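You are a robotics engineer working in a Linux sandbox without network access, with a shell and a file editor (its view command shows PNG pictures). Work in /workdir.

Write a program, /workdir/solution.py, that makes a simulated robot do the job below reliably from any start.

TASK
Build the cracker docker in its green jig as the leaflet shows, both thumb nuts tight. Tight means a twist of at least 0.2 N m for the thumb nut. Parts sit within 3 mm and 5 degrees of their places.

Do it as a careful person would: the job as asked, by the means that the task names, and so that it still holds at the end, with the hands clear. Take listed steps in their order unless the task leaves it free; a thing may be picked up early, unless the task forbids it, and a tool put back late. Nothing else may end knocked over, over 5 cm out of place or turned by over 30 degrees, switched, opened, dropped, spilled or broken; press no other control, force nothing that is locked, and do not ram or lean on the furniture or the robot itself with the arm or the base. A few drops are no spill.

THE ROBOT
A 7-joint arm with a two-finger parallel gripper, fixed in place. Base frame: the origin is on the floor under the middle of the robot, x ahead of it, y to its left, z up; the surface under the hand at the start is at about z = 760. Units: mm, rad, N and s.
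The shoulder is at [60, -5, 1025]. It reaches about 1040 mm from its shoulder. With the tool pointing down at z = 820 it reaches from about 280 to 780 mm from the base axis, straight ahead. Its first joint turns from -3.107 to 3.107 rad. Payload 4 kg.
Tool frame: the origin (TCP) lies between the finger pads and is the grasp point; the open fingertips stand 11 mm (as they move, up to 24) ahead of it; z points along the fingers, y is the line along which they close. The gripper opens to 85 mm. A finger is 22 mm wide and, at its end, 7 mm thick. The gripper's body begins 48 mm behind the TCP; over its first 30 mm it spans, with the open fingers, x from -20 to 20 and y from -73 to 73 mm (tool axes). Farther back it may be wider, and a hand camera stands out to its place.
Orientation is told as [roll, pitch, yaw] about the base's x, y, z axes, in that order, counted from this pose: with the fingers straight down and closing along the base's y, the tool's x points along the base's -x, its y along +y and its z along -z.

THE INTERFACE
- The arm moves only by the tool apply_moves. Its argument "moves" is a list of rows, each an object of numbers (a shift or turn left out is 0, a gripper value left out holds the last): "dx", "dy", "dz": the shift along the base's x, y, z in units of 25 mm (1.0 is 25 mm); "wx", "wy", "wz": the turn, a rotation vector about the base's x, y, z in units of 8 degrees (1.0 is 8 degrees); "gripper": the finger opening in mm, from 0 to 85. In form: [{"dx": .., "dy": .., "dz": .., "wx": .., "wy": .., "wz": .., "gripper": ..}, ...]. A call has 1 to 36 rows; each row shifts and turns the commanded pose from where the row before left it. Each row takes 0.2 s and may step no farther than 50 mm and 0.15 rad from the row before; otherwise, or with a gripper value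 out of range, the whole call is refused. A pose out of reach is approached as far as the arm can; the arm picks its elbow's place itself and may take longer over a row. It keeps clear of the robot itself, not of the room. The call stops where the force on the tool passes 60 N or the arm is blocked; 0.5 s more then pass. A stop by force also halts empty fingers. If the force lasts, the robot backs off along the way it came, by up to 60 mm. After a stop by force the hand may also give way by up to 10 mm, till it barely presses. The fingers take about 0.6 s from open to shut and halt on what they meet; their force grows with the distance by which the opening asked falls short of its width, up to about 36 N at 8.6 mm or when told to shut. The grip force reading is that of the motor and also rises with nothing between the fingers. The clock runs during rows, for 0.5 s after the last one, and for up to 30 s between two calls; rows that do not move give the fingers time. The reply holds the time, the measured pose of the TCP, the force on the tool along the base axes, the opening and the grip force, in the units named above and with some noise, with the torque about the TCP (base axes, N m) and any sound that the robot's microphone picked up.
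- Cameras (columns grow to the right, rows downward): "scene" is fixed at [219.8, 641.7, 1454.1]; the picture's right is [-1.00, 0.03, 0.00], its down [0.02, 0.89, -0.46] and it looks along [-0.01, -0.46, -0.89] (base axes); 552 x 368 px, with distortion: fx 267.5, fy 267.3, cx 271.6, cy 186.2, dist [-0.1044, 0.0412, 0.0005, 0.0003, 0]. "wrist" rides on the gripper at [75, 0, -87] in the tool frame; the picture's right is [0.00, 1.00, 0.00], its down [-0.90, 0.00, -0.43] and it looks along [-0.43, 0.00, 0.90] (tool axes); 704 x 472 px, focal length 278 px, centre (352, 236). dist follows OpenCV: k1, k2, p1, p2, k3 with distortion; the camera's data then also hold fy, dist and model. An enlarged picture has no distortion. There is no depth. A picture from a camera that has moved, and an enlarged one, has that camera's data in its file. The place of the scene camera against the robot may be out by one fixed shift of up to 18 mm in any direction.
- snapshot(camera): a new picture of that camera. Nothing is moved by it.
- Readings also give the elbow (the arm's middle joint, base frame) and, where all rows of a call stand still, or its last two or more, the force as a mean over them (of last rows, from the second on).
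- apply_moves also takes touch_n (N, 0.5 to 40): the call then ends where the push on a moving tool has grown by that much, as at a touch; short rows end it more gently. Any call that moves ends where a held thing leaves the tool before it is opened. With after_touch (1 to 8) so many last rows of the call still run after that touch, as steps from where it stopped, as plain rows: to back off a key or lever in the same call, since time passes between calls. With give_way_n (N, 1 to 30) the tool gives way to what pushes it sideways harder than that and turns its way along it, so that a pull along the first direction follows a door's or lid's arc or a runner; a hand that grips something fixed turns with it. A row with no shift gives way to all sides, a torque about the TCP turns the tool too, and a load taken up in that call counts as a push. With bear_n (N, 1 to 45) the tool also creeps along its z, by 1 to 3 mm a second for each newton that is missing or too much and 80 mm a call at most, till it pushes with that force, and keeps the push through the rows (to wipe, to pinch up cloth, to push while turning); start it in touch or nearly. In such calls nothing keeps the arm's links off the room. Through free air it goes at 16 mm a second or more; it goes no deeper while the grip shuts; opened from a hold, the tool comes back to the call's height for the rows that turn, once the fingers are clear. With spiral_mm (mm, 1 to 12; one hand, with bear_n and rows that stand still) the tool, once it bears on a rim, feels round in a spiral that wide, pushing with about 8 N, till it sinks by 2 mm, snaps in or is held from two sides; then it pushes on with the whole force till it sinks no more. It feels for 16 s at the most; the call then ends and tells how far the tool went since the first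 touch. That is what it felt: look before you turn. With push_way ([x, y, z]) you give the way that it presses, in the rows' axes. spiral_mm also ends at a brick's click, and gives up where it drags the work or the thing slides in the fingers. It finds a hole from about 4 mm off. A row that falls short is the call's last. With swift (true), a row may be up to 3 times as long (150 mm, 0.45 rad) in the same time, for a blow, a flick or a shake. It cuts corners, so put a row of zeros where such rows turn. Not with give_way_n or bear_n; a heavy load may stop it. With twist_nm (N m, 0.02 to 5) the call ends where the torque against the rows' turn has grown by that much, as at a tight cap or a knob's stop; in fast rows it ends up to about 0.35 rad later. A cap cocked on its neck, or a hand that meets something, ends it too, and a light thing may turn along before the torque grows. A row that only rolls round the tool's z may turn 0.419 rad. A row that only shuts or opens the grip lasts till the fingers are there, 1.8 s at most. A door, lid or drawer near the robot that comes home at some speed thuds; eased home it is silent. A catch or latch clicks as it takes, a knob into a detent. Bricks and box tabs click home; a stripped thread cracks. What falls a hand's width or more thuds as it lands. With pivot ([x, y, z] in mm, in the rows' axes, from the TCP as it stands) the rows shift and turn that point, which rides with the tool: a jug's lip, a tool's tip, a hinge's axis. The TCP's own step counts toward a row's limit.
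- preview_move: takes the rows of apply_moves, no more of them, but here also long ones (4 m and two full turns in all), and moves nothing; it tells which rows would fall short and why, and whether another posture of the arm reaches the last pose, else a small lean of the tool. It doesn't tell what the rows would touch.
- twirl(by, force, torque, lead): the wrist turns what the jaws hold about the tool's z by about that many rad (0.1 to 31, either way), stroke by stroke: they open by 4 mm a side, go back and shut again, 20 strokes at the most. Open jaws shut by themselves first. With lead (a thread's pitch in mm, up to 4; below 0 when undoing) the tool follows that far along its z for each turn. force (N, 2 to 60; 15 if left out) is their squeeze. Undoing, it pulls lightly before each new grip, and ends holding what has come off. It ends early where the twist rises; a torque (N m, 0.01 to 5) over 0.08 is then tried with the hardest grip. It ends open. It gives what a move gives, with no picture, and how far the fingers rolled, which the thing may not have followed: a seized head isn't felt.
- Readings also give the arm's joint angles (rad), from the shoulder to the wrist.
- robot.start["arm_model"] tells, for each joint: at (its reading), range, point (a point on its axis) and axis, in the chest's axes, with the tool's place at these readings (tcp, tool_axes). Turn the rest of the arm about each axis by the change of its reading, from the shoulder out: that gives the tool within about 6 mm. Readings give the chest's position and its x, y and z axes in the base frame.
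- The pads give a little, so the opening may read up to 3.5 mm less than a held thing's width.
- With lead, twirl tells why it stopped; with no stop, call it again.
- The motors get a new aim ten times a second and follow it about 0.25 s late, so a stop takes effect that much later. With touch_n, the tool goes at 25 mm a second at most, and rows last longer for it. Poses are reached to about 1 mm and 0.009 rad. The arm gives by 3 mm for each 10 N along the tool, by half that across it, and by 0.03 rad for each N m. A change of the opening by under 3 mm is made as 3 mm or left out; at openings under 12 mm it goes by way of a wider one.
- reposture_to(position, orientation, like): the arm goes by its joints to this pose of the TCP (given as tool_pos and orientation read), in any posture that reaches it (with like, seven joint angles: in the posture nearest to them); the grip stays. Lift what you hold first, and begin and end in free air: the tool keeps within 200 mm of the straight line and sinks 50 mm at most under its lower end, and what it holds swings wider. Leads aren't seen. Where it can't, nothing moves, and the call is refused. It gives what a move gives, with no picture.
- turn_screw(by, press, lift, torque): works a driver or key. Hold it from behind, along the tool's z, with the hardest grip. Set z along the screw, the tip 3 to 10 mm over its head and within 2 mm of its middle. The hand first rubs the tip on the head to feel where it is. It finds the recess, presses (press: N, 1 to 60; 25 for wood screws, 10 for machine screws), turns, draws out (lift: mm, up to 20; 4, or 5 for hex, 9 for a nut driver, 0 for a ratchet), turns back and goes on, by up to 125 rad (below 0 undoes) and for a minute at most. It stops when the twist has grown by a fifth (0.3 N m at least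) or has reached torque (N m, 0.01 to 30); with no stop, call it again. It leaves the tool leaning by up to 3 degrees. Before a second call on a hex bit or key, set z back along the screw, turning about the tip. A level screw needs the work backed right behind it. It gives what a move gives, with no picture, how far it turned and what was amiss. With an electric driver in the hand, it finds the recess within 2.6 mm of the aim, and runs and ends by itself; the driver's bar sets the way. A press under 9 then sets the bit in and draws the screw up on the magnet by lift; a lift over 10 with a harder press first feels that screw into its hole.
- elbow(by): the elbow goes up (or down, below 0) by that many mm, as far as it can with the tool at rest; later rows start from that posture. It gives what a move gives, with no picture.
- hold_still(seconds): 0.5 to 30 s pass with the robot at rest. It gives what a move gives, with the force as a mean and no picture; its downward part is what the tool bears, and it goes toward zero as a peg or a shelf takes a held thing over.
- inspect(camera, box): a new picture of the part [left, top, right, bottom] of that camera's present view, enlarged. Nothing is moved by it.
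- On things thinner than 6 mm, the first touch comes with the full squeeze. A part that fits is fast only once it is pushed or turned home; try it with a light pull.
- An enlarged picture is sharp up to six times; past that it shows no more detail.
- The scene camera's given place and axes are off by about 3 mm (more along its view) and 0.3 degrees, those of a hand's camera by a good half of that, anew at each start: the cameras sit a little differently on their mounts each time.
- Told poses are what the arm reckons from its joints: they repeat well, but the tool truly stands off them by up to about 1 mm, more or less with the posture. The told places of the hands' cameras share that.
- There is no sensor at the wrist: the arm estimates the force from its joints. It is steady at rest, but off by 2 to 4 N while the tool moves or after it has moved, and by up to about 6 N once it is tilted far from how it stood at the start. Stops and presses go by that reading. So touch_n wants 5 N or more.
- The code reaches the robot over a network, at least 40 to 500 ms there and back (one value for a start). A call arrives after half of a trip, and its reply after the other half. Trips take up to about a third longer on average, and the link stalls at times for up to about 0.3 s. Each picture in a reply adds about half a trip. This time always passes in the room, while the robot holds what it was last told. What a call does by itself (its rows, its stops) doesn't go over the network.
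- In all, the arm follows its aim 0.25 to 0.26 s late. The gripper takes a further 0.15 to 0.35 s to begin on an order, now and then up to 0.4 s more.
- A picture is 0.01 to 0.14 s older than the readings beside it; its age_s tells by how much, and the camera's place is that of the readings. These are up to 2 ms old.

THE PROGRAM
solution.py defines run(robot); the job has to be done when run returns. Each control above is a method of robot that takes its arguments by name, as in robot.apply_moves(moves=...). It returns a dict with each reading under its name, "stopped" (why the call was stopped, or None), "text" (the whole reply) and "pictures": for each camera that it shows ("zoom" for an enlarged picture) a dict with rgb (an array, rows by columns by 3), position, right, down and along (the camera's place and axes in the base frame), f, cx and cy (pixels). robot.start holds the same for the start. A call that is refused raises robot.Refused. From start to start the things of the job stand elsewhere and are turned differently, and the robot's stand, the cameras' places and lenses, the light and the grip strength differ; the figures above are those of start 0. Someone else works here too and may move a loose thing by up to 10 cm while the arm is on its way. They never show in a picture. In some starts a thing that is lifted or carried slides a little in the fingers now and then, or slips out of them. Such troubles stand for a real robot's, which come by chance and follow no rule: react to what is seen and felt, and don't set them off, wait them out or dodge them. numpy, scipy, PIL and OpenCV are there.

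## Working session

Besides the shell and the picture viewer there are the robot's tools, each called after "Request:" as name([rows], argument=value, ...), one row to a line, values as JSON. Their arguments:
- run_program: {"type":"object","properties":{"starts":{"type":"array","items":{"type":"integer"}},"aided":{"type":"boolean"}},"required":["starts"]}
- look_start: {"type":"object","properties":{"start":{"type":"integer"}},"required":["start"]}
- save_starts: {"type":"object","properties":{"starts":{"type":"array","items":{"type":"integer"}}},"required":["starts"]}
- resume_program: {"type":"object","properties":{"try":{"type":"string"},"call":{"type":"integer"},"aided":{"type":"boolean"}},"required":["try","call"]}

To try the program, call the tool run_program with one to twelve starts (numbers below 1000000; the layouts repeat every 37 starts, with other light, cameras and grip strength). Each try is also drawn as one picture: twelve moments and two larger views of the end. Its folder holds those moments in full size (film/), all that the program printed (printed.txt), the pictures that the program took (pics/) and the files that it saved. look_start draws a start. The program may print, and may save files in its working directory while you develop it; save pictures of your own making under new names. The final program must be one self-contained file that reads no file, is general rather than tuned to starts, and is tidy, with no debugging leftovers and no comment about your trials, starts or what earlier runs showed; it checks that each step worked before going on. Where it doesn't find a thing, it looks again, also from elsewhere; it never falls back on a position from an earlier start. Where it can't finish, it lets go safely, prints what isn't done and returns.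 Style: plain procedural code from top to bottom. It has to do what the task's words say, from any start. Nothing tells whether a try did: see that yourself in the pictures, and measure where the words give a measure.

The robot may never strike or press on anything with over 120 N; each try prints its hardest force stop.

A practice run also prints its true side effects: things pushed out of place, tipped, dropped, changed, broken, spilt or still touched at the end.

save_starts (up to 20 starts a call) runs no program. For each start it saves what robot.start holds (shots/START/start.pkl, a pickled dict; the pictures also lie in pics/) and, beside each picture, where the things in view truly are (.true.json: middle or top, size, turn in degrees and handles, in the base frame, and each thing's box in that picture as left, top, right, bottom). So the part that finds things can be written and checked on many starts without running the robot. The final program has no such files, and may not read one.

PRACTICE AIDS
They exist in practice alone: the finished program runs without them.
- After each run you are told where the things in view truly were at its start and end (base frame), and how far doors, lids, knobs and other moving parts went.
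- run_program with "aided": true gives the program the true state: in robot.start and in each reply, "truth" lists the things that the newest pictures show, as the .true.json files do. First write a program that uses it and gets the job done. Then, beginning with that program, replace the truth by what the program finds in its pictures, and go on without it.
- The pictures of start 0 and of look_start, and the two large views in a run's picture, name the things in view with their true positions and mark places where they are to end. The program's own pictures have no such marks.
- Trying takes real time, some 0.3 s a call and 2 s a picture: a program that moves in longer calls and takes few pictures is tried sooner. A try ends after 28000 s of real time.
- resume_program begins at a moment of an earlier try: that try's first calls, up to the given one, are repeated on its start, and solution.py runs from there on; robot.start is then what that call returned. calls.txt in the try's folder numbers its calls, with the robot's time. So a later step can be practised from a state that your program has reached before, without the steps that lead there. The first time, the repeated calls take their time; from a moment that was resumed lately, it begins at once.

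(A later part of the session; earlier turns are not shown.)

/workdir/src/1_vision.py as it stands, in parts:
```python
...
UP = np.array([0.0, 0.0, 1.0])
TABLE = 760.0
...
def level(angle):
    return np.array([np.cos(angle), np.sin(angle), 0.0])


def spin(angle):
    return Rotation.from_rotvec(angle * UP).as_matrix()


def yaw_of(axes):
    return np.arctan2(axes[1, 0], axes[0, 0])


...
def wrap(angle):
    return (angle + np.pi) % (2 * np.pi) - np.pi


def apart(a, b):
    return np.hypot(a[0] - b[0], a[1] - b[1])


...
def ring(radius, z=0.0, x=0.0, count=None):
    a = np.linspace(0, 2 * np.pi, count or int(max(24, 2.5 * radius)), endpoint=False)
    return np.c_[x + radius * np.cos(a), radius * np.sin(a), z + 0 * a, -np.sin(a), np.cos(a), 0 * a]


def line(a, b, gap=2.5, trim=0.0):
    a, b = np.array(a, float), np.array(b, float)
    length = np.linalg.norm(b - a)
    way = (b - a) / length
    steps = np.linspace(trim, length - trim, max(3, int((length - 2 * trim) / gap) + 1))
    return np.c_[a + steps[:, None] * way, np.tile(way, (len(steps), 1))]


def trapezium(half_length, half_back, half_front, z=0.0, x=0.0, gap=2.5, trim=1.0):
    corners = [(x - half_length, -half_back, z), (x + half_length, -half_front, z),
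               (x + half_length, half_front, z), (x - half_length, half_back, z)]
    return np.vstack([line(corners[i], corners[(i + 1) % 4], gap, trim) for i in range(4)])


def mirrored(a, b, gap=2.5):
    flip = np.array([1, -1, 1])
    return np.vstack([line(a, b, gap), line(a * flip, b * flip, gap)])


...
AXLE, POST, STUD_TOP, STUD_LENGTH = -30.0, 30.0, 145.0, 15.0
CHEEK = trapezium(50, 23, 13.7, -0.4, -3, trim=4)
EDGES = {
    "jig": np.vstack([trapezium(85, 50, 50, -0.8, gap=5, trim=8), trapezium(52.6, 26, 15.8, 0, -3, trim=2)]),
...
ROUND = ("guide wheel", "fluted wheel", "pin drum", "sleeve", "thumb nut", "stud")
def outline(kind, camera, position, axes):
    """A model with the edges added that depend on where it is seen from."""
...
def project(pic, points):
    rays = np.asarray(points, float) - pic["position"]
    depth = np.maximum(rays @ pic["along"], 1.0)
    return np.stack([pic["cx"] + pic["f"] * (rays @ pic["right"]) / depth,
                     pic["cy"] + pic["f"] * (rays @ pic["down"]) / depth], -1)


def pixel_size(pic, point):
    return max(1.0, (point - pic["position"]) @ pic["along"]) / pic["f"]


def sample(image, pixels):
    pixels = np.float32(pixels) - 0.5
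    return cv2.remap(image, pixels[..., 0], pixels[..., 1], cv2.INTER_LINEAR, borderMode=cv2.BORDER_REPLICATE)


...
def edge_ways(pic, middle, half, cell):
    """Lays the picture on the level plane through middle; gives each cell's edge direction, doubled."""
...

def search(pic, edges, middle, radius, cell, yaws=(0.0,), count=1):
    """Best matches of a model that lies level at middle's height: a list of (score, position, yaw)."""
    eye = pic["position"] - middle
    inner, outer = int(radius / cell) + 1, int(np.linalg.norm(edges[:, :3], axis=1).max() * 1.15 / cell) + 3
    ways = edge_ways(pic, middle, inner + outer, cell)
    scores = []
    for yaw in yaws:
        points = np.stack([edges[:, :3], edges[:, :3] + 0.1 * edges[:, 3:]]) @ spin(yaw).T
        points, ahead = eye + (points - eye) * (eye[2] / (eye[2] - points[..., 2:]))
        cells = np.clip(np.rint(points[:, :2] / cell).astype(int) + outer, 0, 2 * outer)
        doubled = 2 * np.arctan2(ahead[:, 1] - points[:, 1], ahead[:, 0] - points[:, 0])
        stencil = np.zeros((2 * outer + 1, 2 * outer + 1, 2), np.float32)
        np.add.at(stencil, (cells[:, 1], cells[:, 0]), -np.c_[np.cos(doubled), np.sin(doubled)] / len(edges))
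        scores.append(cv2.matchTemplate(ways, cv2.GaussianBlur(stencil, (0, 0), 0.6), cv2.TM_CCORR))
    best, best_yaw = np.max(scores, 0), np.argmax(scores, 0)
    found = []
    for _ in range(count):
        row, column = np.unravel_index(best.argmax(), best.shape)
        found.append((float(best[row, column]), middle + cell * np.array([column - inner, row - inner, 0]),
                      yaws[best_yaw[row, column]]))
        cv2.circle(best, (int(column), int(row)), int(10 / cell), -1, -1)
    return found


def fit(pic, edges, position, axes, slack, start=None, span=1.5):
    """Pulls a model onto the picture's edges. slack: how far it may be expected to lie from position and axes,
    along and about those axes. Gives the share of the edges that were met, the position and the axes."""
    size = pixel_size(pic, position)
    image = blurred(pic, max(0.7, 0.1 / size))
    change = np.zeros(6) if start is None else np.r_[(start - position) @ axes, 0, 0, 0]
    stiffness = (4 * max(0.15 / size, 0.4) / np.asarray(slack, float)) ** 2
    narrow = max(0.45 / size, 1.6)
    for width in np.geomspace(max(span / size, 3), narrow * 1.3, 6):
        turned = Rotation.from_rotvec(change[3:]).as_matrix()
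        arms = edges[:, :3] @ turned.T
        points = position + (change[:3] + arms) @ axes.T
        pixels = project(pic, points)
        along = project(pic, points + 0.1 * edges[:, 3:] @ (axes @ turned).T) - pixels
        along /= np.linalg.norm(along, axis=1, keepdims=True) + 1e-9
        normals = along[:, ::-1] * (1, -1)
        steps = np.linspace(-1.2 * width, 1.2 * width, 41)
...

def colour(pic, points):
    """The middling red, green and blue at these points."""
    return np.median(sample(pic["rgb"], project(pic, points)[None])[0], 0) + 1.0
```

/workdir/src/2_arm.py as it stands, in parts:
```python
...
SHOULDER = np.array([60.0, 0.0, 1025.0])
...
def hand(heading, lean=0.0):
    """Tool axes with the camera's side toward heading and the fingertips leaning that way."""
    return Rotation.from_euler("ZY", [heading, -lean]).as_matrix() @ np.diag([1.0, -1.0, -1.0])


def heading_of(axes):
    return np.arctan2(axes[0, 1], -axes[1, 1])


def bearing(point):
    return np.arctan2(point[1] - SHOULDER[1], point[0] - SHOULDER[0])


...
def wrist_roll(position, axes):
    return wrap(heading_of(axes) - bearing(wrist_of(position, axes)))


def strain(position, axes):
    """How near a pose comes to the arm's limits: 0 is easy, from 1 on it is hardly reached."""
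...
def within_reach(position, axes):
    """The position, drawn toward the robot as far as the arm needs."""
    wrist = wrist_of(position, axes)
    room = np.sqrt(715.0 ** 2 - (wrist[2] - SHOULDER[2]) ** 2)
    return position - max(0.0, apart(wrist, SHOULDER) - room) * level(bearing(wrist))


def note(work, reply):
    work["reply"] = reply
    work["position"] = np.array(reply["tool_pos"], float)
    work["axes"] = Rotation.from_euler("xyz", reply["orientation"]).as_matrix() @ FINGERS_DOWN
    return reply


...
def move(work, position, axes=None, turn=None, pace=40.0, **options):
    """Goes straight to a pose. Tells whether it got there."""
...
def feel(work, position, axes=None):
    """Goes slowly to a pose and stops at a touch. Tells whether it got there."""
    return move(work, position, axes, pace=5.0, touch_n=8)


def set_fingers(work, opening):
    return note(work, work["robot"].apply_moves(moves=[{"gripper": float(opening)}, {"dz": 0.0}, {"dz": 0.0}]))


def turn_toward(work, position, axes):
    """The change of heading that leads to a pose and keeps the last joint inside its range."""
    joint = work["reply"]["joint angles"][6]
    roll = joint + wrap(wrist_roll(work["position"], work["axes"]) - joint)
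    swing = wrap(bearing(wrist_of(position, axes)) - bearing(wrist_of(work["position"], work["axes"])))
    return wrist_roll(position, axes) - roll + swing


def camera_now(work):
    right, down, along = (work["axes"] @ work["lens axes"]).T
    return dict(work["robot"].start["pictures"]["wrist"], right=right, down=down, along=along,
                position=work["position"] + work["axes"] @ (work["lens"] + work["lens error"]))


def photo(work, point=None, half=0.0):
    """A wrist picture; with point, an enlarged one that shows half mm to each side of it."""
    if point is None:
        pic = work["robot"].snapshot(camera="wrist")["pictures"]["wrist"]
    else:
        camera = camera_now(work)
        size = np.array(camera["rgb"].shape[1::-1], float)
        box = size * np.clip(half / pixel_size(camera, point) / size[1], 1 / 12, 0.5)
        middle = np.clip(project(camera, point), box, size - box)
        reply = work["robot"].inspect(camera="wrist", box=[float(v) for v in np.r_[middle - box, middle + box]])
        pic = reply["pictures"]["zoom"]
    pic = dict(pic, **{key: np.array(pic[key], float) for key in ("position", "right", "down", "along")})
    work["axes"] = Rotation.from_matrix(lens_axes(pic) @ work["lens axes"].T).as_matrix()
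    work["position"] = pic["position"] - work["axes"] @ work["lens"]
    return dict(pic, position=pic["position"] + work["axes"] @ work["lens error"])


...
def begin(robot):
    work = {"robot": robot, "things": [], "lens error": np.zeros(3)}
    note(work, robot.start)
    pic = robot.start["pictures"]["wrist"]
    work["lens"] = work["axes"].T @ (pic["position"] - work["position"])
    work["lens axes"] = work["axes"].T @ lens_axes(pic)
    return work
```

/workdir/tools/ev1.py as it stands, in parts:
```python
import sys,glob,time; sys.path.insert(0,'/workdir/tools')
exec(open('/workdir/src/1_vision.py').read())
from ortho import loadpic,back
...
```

```bash
cd /workdir && python - <<'E'
s=open('src/1_vision.py').read()
a=s.index('EDGES = {'); b=s.index('ROUND = ')
s=s[:a]+'''HUB = np.vstack([ring(13, -0.8), ring(12.05), ring(7.05), ring(6.4, -0.7)])
EDGES = {
    "jig": np.vstack([trapezium(85, 50, 50, -0.8, gap=4, trim=8), trapezium(52.55, 25.1, 16.4, 0, -3, 4, 2)]),
    "frame": CHEEK,
    "guide wheel": np.vstack([ring(28.25, -3.3), ring(27.25, -2.5, count=36), HUB]),
    "fluted wheel": np.vstack([ring(26.6, -3.3), HUB]),
    "pin drum": np.vstack([ring(21.5, -0.5), ring(21, count=36), ring(6.95), ring(6.4, -0.6)]),
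    "sleeve": np.vstack([ring(10.8, -0.2, count=40), ring(8.45, -0.2, count=40)]),
    "handle": np.vstack([trapezium(14.85, 14.85, 14.85, -0.3, 1, gap=2), trapezium(6.2, 6.2, 6.2, -0.3, gap=1.2),
                         mirrored((22, 9.6, -15), (86, 14.7, -15), 4), mirrored((92, 14.9, -15), (107, 14.9, -15), 4)]),
    "cheek plate": np.vstack([CHEEK, ring(4.7, -0.3, AXLE), ring(4.7, -0.3, POST)]),
    "thumb nut": np.vstack([ring(13.1, count=48), ring(4.3, -0.4, count=32)]),
    "stud": ring(3.0, count=32),
    "studs": np.vstack([ring(3.0, x=AXLE, count=32), ring(3.0, x=POST, count=32)]),
}
'''+s[b:]
a=s.index('def search('); b=s.index('def fit(')
s=s[:a]+'''def search(pic, edges, middle, radius, cell, turns, count=1):
    """Best matches of a model at middle's height, turned in one of these ways: a list of (score, position, axes)."""
    eye = pic["position"] - middle
    outer = int(np.linalg.norm(edges[:, :3], axis=1).max() * 1.15 / cell) + 3
    inner = int(radius / cell) + 1
    ways = edge_ways(pic, middle, inner + outer, cell)
    scores = []
    for axes in turns:
        points = np.stack([edges[:, :3], edges[:, :3] + 0.1 * edges[:, 3:]]) @ axes.T
        points, ahead = eye + (points - eye) * (eye[2] / (eye[2] - points[..., 2:]))
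        cells = np.clip(np.rint(points[:, :2] / cell).astype(int) + outer, 0, 2 * outer)
        doubled = 2 * np.arctan2(ahead[:, 1] - points[:, 1], ahead[:, 0] - points[:, 0])
        stencil = np.zeros((2 * outer + 1, 2 * outer + 1, 2), np.float32)
        np.add.at(stencil, (cells[:, 1], cells[:, 0]), -np.c_[np.cos(doubled), np.sin(doubled)] / len(edges))
        scores.append(cv2.matchTemplate(ways, cv2.GaussianBlur(stencil, (0, 0), 0.6), cv2.TM_CCORR))
    best, best_turn = np.max(scores, 0), np.argmax(scores, 0)
    found = []
    for _ in range(count):
        row, column = np.unravel_index(best.argmax(), best.shape)
        found.append((float(best[row, column]), middle + cell * np.array([column - inner, row - inner, 0]),
                      turns[best_turn[row, column]]))
        cv2.circle(best, (int(column), int(row)), int(10 / cell), -1, -1)
    return found


'''+s[b:]
s=s.replace("def fit(pic, edges, position, axes, slack, start=None, span=1.5):","def fit(pic, edges, position, axes, slack):")
s=s.replace("    change = np.zeros(6) if start is None else np.r_[(start - position) @ axes, 0, 0, 0]\n","    change = np.zeros(6)\n")
s=s.replace("max(span / size, 3)","max(1.2 / size, 3)")
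a=s.index('def colour(')
s=s[:a]+'''def match(pic, kind, guesses, doubt, turns, slack):
    """Finds a part within doubt mm of one of the guessed positions. Gives what fit gives."""
    found = []
    for guess in guesses:
        edges = EDGES[kind] if kind == "frame" else outline(kind, pic, guess, turns[0])
        cell = max(0.25, 1.2 * pixel_size(pic, guess), np.abs(edges[:, :2]).max() / 120)
        found += search(pic, edges, guess, doubt, cell, turns)
    found.sort(key=lambda item: -item[0])
    return max((fit(pic, outline(kind, pic, position, axes), position, axes, slack) for _, position, axes in found[:2]),
               key=lambda item: item[0])


def colour_fits(pic, kind, position, axes):
    spots = {"jig": trapezium(68, 38, 38), "guide wheel": ring(20, -2.5), "fluted wheel": ring(20, -2.5),
             "pin drum": ring(16), "handle": line((30, 0, -4), (100, 0, 0)), "thumb nut": ring(9.5)}.get(kind)
    if spots is None:
        return True
    red, green, blue = np.median(sample(pic["rgb"], project(pic, position + spots[:, :3] @ axes.T)[None])[0], 0) + 1.0
    return bool({"jig": green > 1.03 * red and green > blue,
                 "guide wheel": red > 1.2 * green and red > 1.5 * blue,
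                 "fluted wheel": max(red, green, blue) < 1.5 * min(red, green, blue) and green < 1.12 * red,
                 "pin drum": green > 1.12 * red and green > blue,
                 "handle": red > 1.1 * blue,
                 "thumb nut": red > 1.2 * blue and green > 1.1 * blue}[kind])
'''
open('src/1_vision.py','w').write(s)

s=open('src/2_arm.py').read()
a=s.index('def photo('); b=s.index('    pic = dict(pic, **{key')
s=s[:a]+'''def photo(work, points=None, margin=0.0):
    """A wrist picture; with points, an enlarged one that shows them and margin mm around them."""
    if points is None:
        pic = work["robot"].snapshot(camera="wrist")["pictures"]["wrist"]
    else:
        camera = camera_now(work)
        size = np.array(camera["rgb"].shape[1::-1], float)
        pixels = project(camera, points)
        half = np.ptp(pixels, axis=0) / 2 + margin / pixel_size(camera, points.mean(0))
        half = size * np.clip((half / size).max(), 1 / 12, 0.5)
        middle = np.clip((pixels.min(0) + pixels.max(0)) / 2, half, size - half)
        reply = work["robot"].inspect(camera="wrist", box=[float(v) for v in np.r_[middle - half, middle + half]])
        pic = reply["pictures"]["zoom"]
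'''+s[b:]
s=s.replace('''def camera_now(work):''','''def travel(work, position, axes, height):
    """Rises to height, crosses over and comes down to a pose. Tells whether it got there."""
    gates = [within_reach(np.r_[point[:2], max(point[2], height)], pose)
             for point, pose in ((work["position"], work["axes"]), (position, axes))]
    if np.linalg.norm(gates[0] - work["position"]) > 5 and not move(work, gates[0]):
        return False
    swing = wrap(bearing(gates[1]) - bearing(gates[0]))
    if abs(swing) > 1.0:
        middle = bearing(gates[0]) + swing / 2
        halfway = np.r_[(SHOULDER + 500 * level(middle))[:2], max(gates[0][2], gates[1][2])]
        if not move(work, halfway, hand(middle), turn_toward(work, halfway, hand(middle))):
            return False
    if not move(work, gates[1], axes, turn_toward(work, gates[1], axes)):
        return False
    return np.linalg.norm(position - gates[1]) < 1 or move(work, position, axes, pace=30.0)


def camera_now(work):''')
open('src/2_arm.py','w').write(s)
E
cat > src/3_find.py <<'E'


# ---------------------------------------------------------------- the parts
# rest: the origin's height over the table in the tray. thick: from the origin down to the underside.
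# width: between the pads. pads, tips: how far under the origin the pads bear and the fingertips reach.
# leans, turns: the ways to hold it, best first; a turn is the hand's heading against the docker's, in degrees.
# bulk: the radius and the places along x of upright cylinders that cover it.

WHEEL = dict(rest=23, thick=10, pads=5, tips=17, leans=(30, 26, 36, 18, 8), turns=(0, 20, -20, 40, -40, 60, -60),
             bulk=(28, [0]))
PARTS = {
    "jig": dict(rest=20, thick=20, bulk=(58, [-42, 0, 42])),
    "frame": dict(rest=10, thick=6, width=71.6, pads=-115, tips=-100, leans=(12, 18, 6, 0, -8, -14), turns=(90, -90),
                  bulk=(24, [-30, 0, 30])),
    "guide wheel": dict(WHEEL, width=56.1),
    "fluted wheel": dict(WHEEL, width=54.0),
    "pin drum": dict(WHEEL, rest=24, thick=20, width=48.7, pads=9, tips=18, bulk=(25, [0])),
    "cheek plate": dict(rest=19, thick=6, width=38.4, pads=3, tips=10, leans=(20, 25, 30, 35, 12, 4, -10, -20),
                        turns=(0, 180), bulk=(24, [-30, 0, 30])),
    "handle": dict(rest=34, thick=30, width=30.0, pads=8, tips=16, leans=(0, 8, 14), turns=(0,),
                   bulk=(17, [0, 25, 50, 75, 100])),
    "thumb nut": dict(rest=19, thick=15, width=25.6, pads=5, tips=11, leans=(0,), turns=None, bulk=(13, [0])),
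    "sleeve": dict(rest=54, thick=50, width=20.8, pads=10, tips=20, leans=(0, 10), turns=(0, 180, 25, -25, 155, -155),
                   bulk=(11, [0])),
}
# The leaflet's order: the part, its rod, and the height of its top over the frame's foot plate.
STEPS = [("frame", 0.0, 0),
         ("guide wheel", AXLE, 10), ("pin drum", AXLE, 30), ("fluted wheel", AXLE, 40), ("pin drum", AXLE, 60),
         ("fluted wheel", AXLE, 70), ("pin drum", AXLE, 90), ("fluted wheel", AXLE, 100), ("pin drum", AXLE, 120),
         ("guide wheel", AXLE, 130),
         ("sleeve", POST, 50), ("handle", POST, 80), ("sleeve", POST, 130),
         ("cheek plate", 0.0, 136.5), ("thumb nut", AXLE, 151.5), ("thumb nut", POST, 151.5)]
TRAY_FLOOR, CLEAR, LOOKOUT = 4.0, TABLE + 190, TABLE + 290
LYING_FLAT = (3, 3, 6, 0.002, 0.002, 0.05)


# ---------------------------------------------------------------- finding things
# A thing is a dict with its kind, position and axes. work["site"] is the thing that the docker is built on:
# the jig at first, then the frame in it.

def placed(points, position, axes):
    return position + np.asarray(points, float)[..., :3] @ axes.T


def photo_of(work, kind, position, axes, margin):
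    return photo(work, placed(outline(kind, camera_now(work), position, axes), position, axes), margin)


def yaws_about(kind, axes, degrees, gap=1.5):
    if kind in ROUND:
        return [axes]
    return [spin(np.radians(angle)) @ axes for angle in sorted(np.arange(-degrees, degrees + 0.1, gap), key=abs)]


def cylinders(work, but=None):
    """Upright cylinders (x, y, top, radius) that cover the known things and the docker."""
    found = []
    for thing in work["things"]:
        if thing is not but:
            radius, places = PARTS[thing["kind"]]["bulk"]
            top = STUD_TOP * (thing["kind"] == "frame")
            found += [np.r_[placed((x, 0, top), thing["position"], thing["axes"]), radius] for x in places]
    if work["done"]:
        docker = [(AXLE, STUD_TOP, 28), (POST, STUD_TOP, 16)] + [(POST + x, 80, 16) for x in range(25, 125, 25)]
        found += [np.r_[placed((x, 0, top), work["site"]["position"], work["site"]["axes"]), radius]
                  for x, top, radius in docker]
    return np.array(found).reshape(-1, 4)


def examine(work, kind, position, axes, doubt):
    """Takes a close look at a thing that lies within doubt mm of position. Gives the thing, or None."""
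    pic = photo_of(work, kind, position, axes, doubt + 4)
    share, position, axes = match(pic, kind, [position], doubt, yaws_about(kind, axes, 6), LYING_FLAT)
    part = PARTS[kind]
    heights = TABLE + np.array([part["rest"]] + [part["thick"] + floor for floor in (0, TRAY_FLOOR, 20)])
    height = heights[np.argmin(np.abs(heights - position[2]) - [1.5, 0, 0, 0])]
    ray = position - pic["position"]
    if share < 0.55 or abs(height - position[2]) > 0.03 * abs(ray[2]) or not colour_fits(pic, kind, position, axes):
        return None
    return dict(kind=kind, position=position + ray * (height - position[2]) / ray[2], axes=spin(yaw_of(axes)))


def lacking(work, kind):
    wanted = 1 if kind == "jig" else sum(step[0] == kind for step in STEPS[work["done"]:])
    return wanted - sum(thing["kind"] == kind for thing in work["things"])


def scan(work, kinds):
    """Adds the things of these kinds that the camera now sees, as far as they are lacking."""
    wide = photo(work)
    for kind in kinds:
        if lacking(work, kind) <= 0:
            continue
        height = TABLE + PARTS[kind]["rest"]
        middle = wide["position"] + wide["along"] * (height - wide["position"][2]) / wide["along"][2]
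        cell = pixel_size(wide, middle) * (0.9 if kind in ROUND else 1.5)
        for score, position, axes in search(wide, EDGES[kind], middle, 290 * pixel_size(wide, middle), cell,
                                            yaws_about(kind, np.eye(3), 177.5, 5), lacking(work, kind) + 12):
            free = all(apart(position, other) > other[3] + 5 for other in cylinders(work) if other[3] < 50)
            if (score > 0.45 and lacking(work, kind) > 0 and free and 250 < apart(position, SHOULDER) < 900
                    and colour_fits(wide, kind, position, axes)):
                thing = examine(work, kind, position, axes, 8)
                work["things"] += [thing] if thing else []


def survey(work, kinds):
    """Looks over the table from one place after another till no thing of these kinds is lacking."""
    set_fingers(work, 85)
    views = [(75, 500), (40, 500), (5, 500), (-25, 450), (15, 380), (50, 380), (100, 450), (70, 600), (40, 590)]
    for degrees, distance in views:
        if all(lacking(work, kind) <= 0 for kind in kinds):
            return
        way = np.radians(degrees)
        travel(work, np.r_[(SHOULDER + distance * level(way))[:2], LOOKOUT], hand(way, 0.44), LOOKOUT - 40)
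        scan(work, kinds)


def find(work, kind):
    """The known things of a kind; it looks for them where none is known."""
    for _ in range(2):
        if not any(thing["kind"] == kind for thing in work["things"]):
            survey(work, [kind])
    things = [thing for thing in work["things"] if thing["kind"] == kind]
    if not things:
        raise RuntimeError(f"no {kind} is to be seen")
    return things


def forget(work, thing):
    work["things"] = [other for other in work["things"] if other is not thing]


def calibrate(work):
    """Finds how far the camera sits from its told place: the jig seems to shift as the hand turns over it."""
    for _ in range(3):
        jig = find(work, "jig")[0]
        rows, seen = [], []
        for roll in (-1.6, 0.0, 1.6):
            axes = hand(bearing(jig["position"]) + roll)
            if rows:
                move(work, jig["position"] + 110 * UP, axes)
            else:
                travel(work, jig["position"] + 110 * UP, axes, CLEAR + 30)
            pic = photo_of(work, "jig", jig["position"], jig["axes"], 14)
            share, position, axes = match(pic, "jig", [jig["position"]], 10, yaws_about("jig", jig["axes"], 6), LYING_FLAT)
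            if share < 0.55:
                break
            rows.append(np.c_[np.eye(3)[:, :2], -work["axes"]])
            seen.append(position - jig["position"][2] * UP)
        else:
            answer = np.linalg.lstsq(np.vstack(rows), np.concatenate(seen), rcond=None)[0]
            if np.abs(np.vstack(rows) @ answer - np.concatenate(seen)).max() < 1.5:
                jig["position"][:2], jig["axes"], work["lens error"] = answer[:2], spin(yaw_of(axes)), answer[2:]
                return
        forget(work, jig)
    raise RuntimeError("the jig can't be measured")
E
cat > src/4_build.py <<'E'


# ---------------------------------------------------------------- planning a grip

HOVER, PAD, SPARE = 55.0, 22.0, 12.0


def fingertip(opening):
    """How far the fingertips stand ahead of the TCP."""
    return np.sqrt(57.5 ** 2 - (opening / 2 - 5.7) ** 2) - 33


def grip_pose(kind, origin, heading, lean, floor=-np.inf):
    """The tool's pose with the pads centred on a part, and their lowest corner clear of the floor."""
    part, axes, slant = PARTS[kind], hand(heading, lean), abs(lean)
    low = max(origin[2] - part["tips"], floor + 1.5)
    rise = origin[2] - part["pads"] - low
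    back = rise * np.tan(slant)
    ahead = min(rise / max(np.tan(slant), 1e-6), PAD / np.cos(slant) - back)
    way = 1 if lean >= 0 else -1
    corner = np.r_[origin[:2], low] - way * (ahead - back) / 2 * level(heading)
    return corner + axes @ (way * PAD / 2, 0, -fingertip(part["width"])), axes


def pick_pose(thing, heading, lean):
    part = PARTS[thing["kind"]]
    floor = min(thing["position"][2] - part["thick"], TABLE + 20 if thing["position"][2] > TABLE + part["rest"] + 1
                else TABLE + TRAY_FLOOR)
    return grip_pose(thing["kind"], thing["position"], heading, lean, floor)


def crowding(obstacles, position, axes, opening):
    """How near the hand comes to these cylinders: 0 with room to spare, from 1 on it may touch."""
    tip = fingertip(opening)
    finger = [(0, tip), (7, tip), (9, tip - 20), (22, tip - 38), (32, -48), (30, -78)]
    points = [(x * (1 if z > -15 else 1.8), side * (opening / 2 + out), z)
              for x in (-11, 0, 11) for side in (-1, 1) for out, z in finger]
    points += [(x, y, -48) for x in (-20, 20) for y in (-30, -10, 10, 30)]
    points += [(x, y, -85) for x in (-60, 85) for y in (-20, 0, 20)]
    points += [(*46 * level(angle)[:2], z) for angle in np.arange(12) * np.pi / 6 for z in (-105, -140, -175)]
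    points = placed(points, position, axes)[:, None]
    gaps = np.maximum(np.linalg.norm(points[..., :2] - obstacles[:, :2], axis=2) - obstacles[:, 3],
                      points[..., 2] - obstacles[:, 2])
    return max(0.0, (8 - gaps.min(initial=8)) / 6) ** 2


def on_site(work, x, height):
    return placed((x, 0, height), work["site"]["position"], work["site"]["axes"])


def carry_height(kind):
    """How high a part's origin is carried."""
    return (TABLE + 75 if kind == "frame" else CLEAR) + PARTS[kind]["thick"]


def stand_off(work, step, plan):
    """Where the part's origin waits while the camera looks past it at its place."""
    kind, x, _ = step
    aside = spin(yaw_of(work["site"]["axes"]) + plan["turn"]) @ (-50, 38 * plan["side"], 0)
    return np.r_[(on_site(work, x, 0) + aside)[:2], carry_height(kind)]


def plan_grip(work, step, things):
    """Chooses among these things, and how to hold it, so that the arm has an easy reach at both ends."""
    kind, x, seat = step
    part, yaw, plans = PARTS[kind], yaw_of(work["site"]["axes"]), []
    turns = np.radians(part["turns"]) if part["turns"] else [bearing(work["site"]["position"]) + 2.3 - yaw]
    for rank, lean in enumerate(np.radians(part["leans"])):
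        ends, starts = [], []
        for turn in turns:
            for side in (1, -1):
                plan = dict(lean=lean, turn=turn, side=side)
                waiting = stand_off(work, step, plan)
                origins = (waiting, np.r_[on_site(work, x, 0)[:2], waiting[2]], on_site(work, x, seat))
                cost = sum(strain(*grip_pose(kind, origin, yaw + turn, lean)) for origin in origins)
                ends.append((cost + 0.03 * abs(np.sin(turn)) + 1e-4 * apart(waiting, SHOULDER), plan))
        for thing in things:
            obstacles = cylinders(work, thing)
            headings = (bearing(thing["position"]) + np.radians(np.arange(-160, 161, 20)) if kind in ROUND
                        else yaw_of(thing["axes"]) + turns)
            for heading in headings:
                position, axes = pick_pose(thing, heading, lean)
                cost = (strain(position, axes) + strain(position + HOVER * UP, axes)
                        + crowding(obstacles, position, axes, min(85, part["width"] + SPARE)))
                starts.append((cost + 0.02 * abs(wrist_roll(position, axes)), thing, heading - yaw_of(thing["axes"])))
        if kind in ROUND:
            starts = [min(starts, key=lambda start: start[0])]
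        plans += [(first + last + 0.15 * rank, dict(plan, thing=thing, heading=heading))
                  for first, thing, heading in starts for last, plan in ends
                  if kind in ROUND or abs(wrap(heading - plan["turn"])) < 0.01]
    return min(plans, key=lambda item: item[0])[1]


# ---------------------------------------------------------------- picking up
# work["held"] is the plan of the part in the fingers, with its place and axes in the tool frame.

def holding(work):
    return bool(work["held"]) and abs(work["reply"]["opening"] - PARTS[work["held"]["kind"]]["width"]) < 6


def held_pose(work):
    return placed(work["held"]["place"], work["position"], work["axes"]), work["axes"] @ work["held"]["axes"]


def keep_held_pose(work, position, axes):
    work["held"].update(place=(position - work["position"]) @ work["axes"], axes=work["axes"].T @ axes)


def look_again(work, thing, doubt):
    seen = examine(work, thing["kind"], thing["position"], thing["axes"], doubt)
    thing.update(seen or {})
    return bool(seen)


def pick_up(work, step):
    """One attempt to take the step's part. Tells whether it is in the fingers and lifted."""
    kind = step[0]
    plan = plan_grip(work, step, find(work, kind))
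    thing, opening = plan["thing"], min(85, PARTS[kind]["width"] + SPARE)
    set_fingers(work, opening)
    position, axes = pick_pose(thing, yaw_of(thing["axes"]) + plan["heading"], plan["lean"])
    there = travel(work, position + HOVER * UP, axes, CLEAR + 20) and look_again(work, thing, 15)
    if there:
        position, axes = pick_pose(thing, yaw_of(thing["axes"]) + plan["heading"], plan["lean"])
        there = (move(work, position + (HOVER - 10) * UP, axes) and feel(work, position, axes)
                 and look_again(work, thing, 4))
    if there:
        set_fingers(work, 0)
        work["held"] = dict(plan, kind=kind)
        keep_held_pose(work, thing["position"], axes @ hand(plan["heading"], plan["lean"]).T if kind not in ROUND
                       else spin(heading_of(axes)))
        work["held"]["place"][1] = 0.0
        if holding(work):
            forget(work, thing)
            return move(work, work["position"] + HOVER * UP, pace=12.0) and holding(work)
        work["held"] = None
        set_fingers(work, opening)
    forget(work, thing)
    travel(work, within_reach(np.r_[work["position"][:2], CLEAR + 20], work["axes"]), work["axes"], CLEAR + 20)
    set_fingers(work, 85)
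    scan(work, [kind])
    return False


def measure_held(work):
    """Finds how the part sits in the fingers now. Tells whether it was seen."""
    kind = work["held"]["kind"]
    position, axes = held_pose(work)
    pic = photo_of(work, kind, position, axes, 10)
    hinge = work["axes"][:, 1]
    slack = (2, 2, 3, 0.05, 0.01, 0.01) if kind == "frame" else (2, 2, 3, 0.01, 0.05, 0.002 if kind in ROUND else 0.02)
    share, *pose = match(pic, kind, [position], 3, [axes], slack)
    if share < 0.7:
        turns = [Rotation.from_rotvec(angle * hinge).as_matrix() @ axes for angle in (0, -0.07, 0.07, -0.15, 0.15)]
        share, *pose = max((share, *pose), match(pic, kind, [position - drop * UP for drop in (0, 3, 6, 9, 12)], 9, turns,
                                                slack), key=lambda item: item[0])
    if share > 0.45:
        keep_held_pose(work, *pose)
    return share > 0.45


# ---------------------------------------------------------------- putting in place

def measure_site(work, step):
    """Measures the jig, or the studs of the frame in it, from where the hand now is. Tells whether it was seen."""
    site = work["site"]
    kind, x, height = ("jig", 0.0, 0.0) if not work["done"] else ("studs", 0.0, STUD_TOP)
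    if work["done"] and STEPS[work["done"] - 1][0] == "thumb nut":
        kind, x = "stud", step[1]
    guess = on_site(work, x, height)
    pic = photo_of(work, kind, guess, site["axes"], 14)
    slack = (3, 3, 0.3, 0.001, 0.001, 0.001) if kind == "stud" else (3, 3, 2, 0.001, 0.001, 0.03)
    share, position, axes = match(pic, kind, [guess], 6, yaws_about(kind, site["axes"], 2, 0.5), slack)
    if share < 0.5 or abs(position[2] - guess[2]) > 4:
        return False
    site["axes"] = spin(yaw_of(axes))
    site["position"] = position - site["axes"] @ (x, 0, height)
    return True


def relocate_site(work):
    """Looks for the jig anew, from higher up."""
    for thing in [thing for thing in work["things"] if thing["kind"] == "jig"]:
        forget(work, thing)
    move(work, within_reach(work["position"] + 60 * UP, work["axes"]))
    scan(work, ["jig"])
    work["site"] = dict(find(work, "jig")[0])


def pose_for(work, origin, yaw):
    """The tool's pose that stands the held part upright with its origin there."""
    axes = spin(yaw) @ work["held"]["axes"].T
    return origin - axes @ work["held"]["place"], axes


def mouth_error(work, x):
    """How far the held part's underside is from the rod's axis."""
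    position, axes = held_pose(work)
    return (on_site(work, x, 0) - position + PARTS[work["held"]["kind"]]["thick"] * axes[:, 2]) * (1, 1, 0)


def height_on_site(work):
    return held_pose(work)[0][2] - work["site"]["position"][2]


def lower_to(work, x, height, steer=True):
    """Lowers the held part along its rod. Tells whether its top came down to that height."""
    feel(work, work["position"] + steer * mouth_error(work, x) + (height - height_on_site(work)) * UP)
    return height_on_site(work) < height + 2.5


def bring_over(work, step):
    """Brings the held part right over its place. Tells whether it is there."""
    kind, x, _ = step
    held = work["held"]
    for _ in range(3):
        yaw = yaw_of(work["site"]["axes"]) + (held["turn"] if kind in ROUND else 0)
        position, axes = pose_for(work, stand_off(work, step, held), yaw)
        if not (travel(work, position, axes, position[2]) and holding(work)):
            return False
        if measure_site(work, step):
            break
        relocate_site(work)
    else:
        raise RuntimeError("the place for the " + kind + " can't be made out")
    if not measure_held(work):
        return False
    yaw = yaw_of(work["site"]["axes"]) + (held["turn"] if kind in ROUND else 0)
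    height = (0 if kind == "frame" else STUD_TOP) + PARTS[kind]["thick"] + 14
    return move(work, *pose_for(work, on_site(work, x, height), yaw), pace=15.0) and holding(work)


def release_height(work, step):
    """How far down the hand can follow the part before the rod's end meets the palm."""
    kind, _, seat = step
    passes_palm = -work["axes"][2, 2] < np.cos(0.43)
    lowest_tool = STUD_TOP - (102 if passes_palm else 43)
    tool_over_part = work["position"][2] - held_pose(work)[0][2]
    return seat - 1.0 if kind == "frame" else max(seat - 1.0, lowest_tool - tool_over_part)


def slide_on(work, step):
    """Lowers the held part onto its rod or into the pocket, feeling for the hole where it catches."""
    kind, x, _ = step
    thick, goal = PARTS[kind]["thick"], release_height(work, step)
    tops = [0] if kind == "frame" else [STUD_TOP] if kind == "cheek plate" else [STUD_TOP, STUD_TOP - STUD_LENGTH]
    if not (all(lower_to(work, x, top + thick + 3) for top in tops) and lower_to(work, x, goal)) and holding(work):
        note(work, work["robot"].apply_moves(moves=[{"dz": 0.0}] * 3, bear_n=8, spiral_mm=4, push_way=[0, 0, -1]))
        if holding(work) and height_on_site(work) > goal + 1:
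            lower_to(work, x, goal, False)
    return holding(work) and height_on_site(work) < goal + 3


def let_go(work):
    """Opens the fingers and takes the hand straight up."""
    kind = work["held"]["kind"]
    set_fingers(work, min(85, PARTS[kind]["width"] + SPARE))
    work["held"] = None
    feel(work, work["position"] + 15 * UP)
    move(work, np.r_[work["position"][:2], max(work["position"][2], CLEAR + 20)], pace=25.0)


def is_seated(work, step):
    """Whether a picture shows the step's part in its place."""
    kind, x, seat = step
    position, axes = on_site(work, x, seat), work["site"]["axes"]
    pic = photo_of(work, kind, position, axes, 8)
    share, found, turned = match(pic, kind, [position], 3, yaws_about(kind, axes, 3), (2, 2, 3, 0.02, 0.02, 0.03))
    return share > 0.4 and np.linalg.norm(found - position) < 4 and colour_fits(pic, kind, found, turned)


# ---------------------------------------------------------------- the thumb nuts

def start_nut(work, step):
    """Sets the held nut on its stud and gives it most of a turn, so that it stays when the fingers open."""
    x, landed = step[1], STUD_TOP + PARTS["thumb nut"]["thick"] - 0.5
    lower_to(work, x, landed + 4)
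    lower_to(work, x, landed - 1.5)
    if not (holding(work) and measure_held(work)):
        return False
    if np.linalg.norm(mouth_error(work, x)) > 1.6 or abs(height_on_site(work) - landed) > 3:
        return False
    pivot = [float(v) for v in held_pose(work)[0] - work["position"]]
    note(work, work["robot"].apply_moves(moves=[{"wz": -1.0}] * 33, bear_n=5, push_way=[0, 0, -1], pivot=pivot))
    return holding(work)


def tighten(work, step):
    """Runs a started nut down till it is tight. Tells whether it is."""
    kind, x, seat = step
    nut = on_site(work, x, STUD_TOP + PARTS[kind]["thick"] - 1.5)
    set_fingers(work, PARTS[kind]["width"] + SPARE)
    work["held"], stops = None, 0
    for _ in range(9):
        pic = photo_of(work, kind, nut, work["site"]["axes"], 8)
        share, nut, _ = match(pic, kind, [nut, nut - 3 * UP], 5, [work["site"]["axes"]], LYING_FLAT)
        if share < 0.5 or apart(nut, on_site(work, x, 0)) > 4:
            return False
        if stops >= 2:
            return nut[2] < on_site(work, x, seat)[2] + 2.5
        move(work, *grip_pose(kind, nut, heading_of(work["axes"]), 0.0), pace=5.0)
        reply = note(work, work["robot"].twirl(by=31, force=20, torque=0.4, lead=1.25))
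        stops = stops + 1 if "torque" in (reply["stopped"] or "") else 0
    return False


# ---------------------------------------------------------------- the job

def fit_part(work, step):
    """Fetches the step's part and puts it in its place, trying anew where that fails."""
    kind = step[0]
    for _ in range(8):
        if not holding(work):
            work["held"] = None
            if not pick_up(work, step):
                continue
        if not bring_over(work, step):
            continue
        if kind == "thumb nut":
            if start_nut(work, step):
                tight = tighten(work, step)
                move(work, work["position"] + 40 * UP, pace=15.0)
                if tight:
                    return
                raise RuntimeError("the thumb nut won't tighten")
        elif slide_on(work, step):
            let_go(work)
            if is_seated(work, step):
                return
            raise RuntimeError(f"the {kind} isn't seen in its place")
        if holding(work):
            move(work, work["position"] + (carry_height(kind) - held_pose(work)[0][2]) * UP, pace=10.0)
    raise RuntimeError(f"the {kind} can't be put in its place")


def run(robot):
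    work = begin(robot)
    try:
        survey(work, list(PARTS))
        calibrate(work)
        work["site"] = dict(find(work, "jig")[0])
        for step in STEPS:
            fit_part(work, step)
            work["done"] += 1
        print("The docker is built and both thumb nuts are tight.")
    except (RuntimeError, robot.Refused) as trouble:
        print(f"Not done, as {trouble}:", ", ".join(step[0] for step in STEPS[work["done"]:]))
    move(work, within_reach(np.r_[work["position"][:2], LOOKOUT - 30], work["axes"]))
E
sed -i 's/work = {"robot": robot, "things": \[\], "lens error": np.zeros(3)}/work = {"robot": robot, "things": [], "site": None, "held": None, "done": 0, "lens error": np.zeros(3)}/' src/2_arm.py
cat > src/9_debug.py <<'E'


# ================= debugging wrappers (not part of the final program)
import os, time
np.set_printoptions(precision=1, suppress=True, linewidth=200)
DBG = dict(n=0, work=None, lines=[], t0=time.time())
def log(*a):
    w = DBG["work"]
    open("log.txt", "a").write("%6.1f " % (w["reply"]["t"] if w else 0) + " ".join(str(x) for x in a) + "\n")
def _wrap(name, after):
    inner = globals()[name]
    def outer(*a, **k):
        r = inner(*a, **k); after(r, *a, **k); return r
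    globals()[name] = outer
def _begin(r, robot): DBG["work"] = r
_wrap("begin", _begin)
def _match(r, pic, kind, guesses, doubt, turns, slack):
    DBG["n"] += 1
    sh, p, A = r
    im = np.ascontiguousarray(pic["rgb"][:, :, ::-1])
    for u, v in project(pic, placed(outline(kind, pic, p, A), p, A)) - .5:
        if abs(u) < 3000 and abs(v) < 3000: cv2.circle(im, (int(u * 8), int(v * 8)), 8, (255, 0, 255), -1, cv2.LINE_AA, 3)
    import inspect as I
    who = "<".join(f.function for f in I.stack()[2:7] if f.function != "outer")[:40]
    cv2.putText(im, "%d %s %.2f %s" % (DBG["n"], kind, sh, who), (5, 40), 0, .6, (0, 255, 255), 2)
    cv2.imwrite("m%03d.jpg" % DBG["n"], im)
    log("  m%03d" % DBG["n"], who, kind, "%.2f" % sh, p, "d", p - guesses[0], "rot", Rotation.from_matrix(turns[0].T @ A).as_rotvec(degrees=True))
_wrap("match", _match)
def _note(r, work, reply):
    odd = [l[:150] for l in reply["text"].split("\n") if l.startswith(("stopped", "sound", "heard", "out of", "fingers rolled")) or "sound" in l or "thud" in l]
    if odd: log("  !", odd, work["position"], "op", reply["opening"], "F", reply["contact_force"])
_wrap("note", _note)
def _move(r, work, position, *a, **k):
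    if not r: log("  move failed", position, "err", work["position"] - position, work["reply"]["joint angles"])
_wrap("move", _move)
def _lower(r, work, x, height, steer=True):
    log("  lower", round(height, 1), "got %.1f" % height_on_site(work), "mouth", mouth_error(work, x), "F", work["reply"]["contact_force"], "op", work["reply"]["opening"])
_wrap("lower_to", _lower)
def _plan(r, work, step, things):
    log("STEP", work["done"], step, r["thing"]["position"], "lean %.0f turn %.0f side %d heading %.0f" % (np.degrees(r["lean"]), np.degrees(r["turn"]), r["side"], np.degrees(r["heading"])), "real %.0f" % (time.time() - DBG["t0"]))
_wrap("plan_grip", _plan)
def _res(name):
    def f(r, work, *a, **k): log(" ", name, r, "op", work["reply"]["opening"], "q", work["reply"]["joint angles"], "elbow z", work["reply"]["elbow"][2])
    _wrap(name, f)
for _n in ("pick_up", "bring_over", "start_nut", "tighten"): _res(_n)
def _cal(r, work): log("lens error", work["lens error"], [(t["kind"], t["position"].round()) for t in work["things"]])
_wrap("calibrate", _cal)
E
cat > build.sh <<'E'
#!/bin/sh
cd /workdir
if [ "$1" = final ]; then cat src/[1-4]_*.py > solution.py; else cat src/[1-4]_*.py src/9_debug.py > solution.py; fi
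python -c "import ast;ast.parse(open('solution.py').read())" && wc -l solution.py
E
chmod +x build.sh; ./build.sh
```

```text
945 solution.py
```

Request:
run_program(starts=[0])

```text
start 0: the program ran to its end; ended at 1101 s after 442 calls; force stops 0; side effects: none; picture: runs/016_start0/film.png
truly, at the start (base frame, mm): docker jig middle [467.0, 382.0, 770.0], turned -45.0 degrees; docker frame middle [653.0, 269.0, 839.0], turned -45.0 degrees; guide wheel middle [87.0, 618.0, 778.0], turned -45.0 degrees; pin drum middle [144.0, 560.0, 774.0], turned -45.0 degrees; fluted wheel middle [202.0, 502.0, 778.0], turned -45.0 degrees; pin drum middle [260.0, 444.0, 774.0], turned -45.0 degrees; fluted wheel middle [218.0, 634.0, 778.0], turned -45.0 degrees; pin drum middle [160.0, 692.0, 774.0], turned -45.0 degrees; fluted wheel middle [578.0, 224.0, 778.0], turned -45.0 degrees; pin drum middle [276.0, 575.0, 774.0], turned -45.0 degrees; guide wheel middle [334.0, 517.0, 778.0], turned -45.0 degrees; spacer sleeve middle [514.0, 175.0, 789.0], turned -45.0 degrees; spacer sleeve middle [560.0, 129.0, 789.0], turned -45.0 degrees; docker handle middle [682.0, 120.0, 779.0], turned -45.0 degrees; cheek plate middle [766.0, 156.0, 776.0], turned -45.0 degrees; thumb nut middle [613.0, 76.0, 771.0], turned -45.0 degrees
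truly, at the end (base frame, mm): docker jig middle [467.0, 382.0, 770.0], turned -45.0 degrees; docker frame middle [465.0, 384.0, 849.0], turned -46.0 degrees; guide wheel middle [446.0, 403.0, 785.0], turned -139.0 degrees; pin drum middle [445.0, 403.0, 859.0], turned -131.0 degrees; fluted wheel middle [445.0, 403.0, 874.0], turned -125.0 degrees; pin drum middle [445.0, 403.0, 889.0], turned -118.0 degrees; fluted wheel middle [445.0, 403.0, 814.0], turned -127.0 degrees; pin drum middle [445.0, 403.0, 800.0], turned 170.0 degrees; fluted wheel middle [445.0, 403.0, 844.0], turned -154.0 degrees; pin drum middle [445.0, 403.0, 829.0], turned 161.0 degrees; guide wheel middle [445.0, 403.0, 904.0], turned 168.0 degrees; spacer sleeve middle [488.0, 360.0, 885.0], turned -115.0 degrees; docker handle middle [525.0, 322.0, 843.0], turned -46.0 degrees; cheek plate middle [464.0, 384.0, 914.0], turned -46.0 degrees; thumb nut middle [488.0, 360.0, 924.0], turned 92.0 degrees; thumb nut middle [446.0, 403.0, 924.0], turned 97.0 degrees
The docker is built and both thumb nuts are tight.
```

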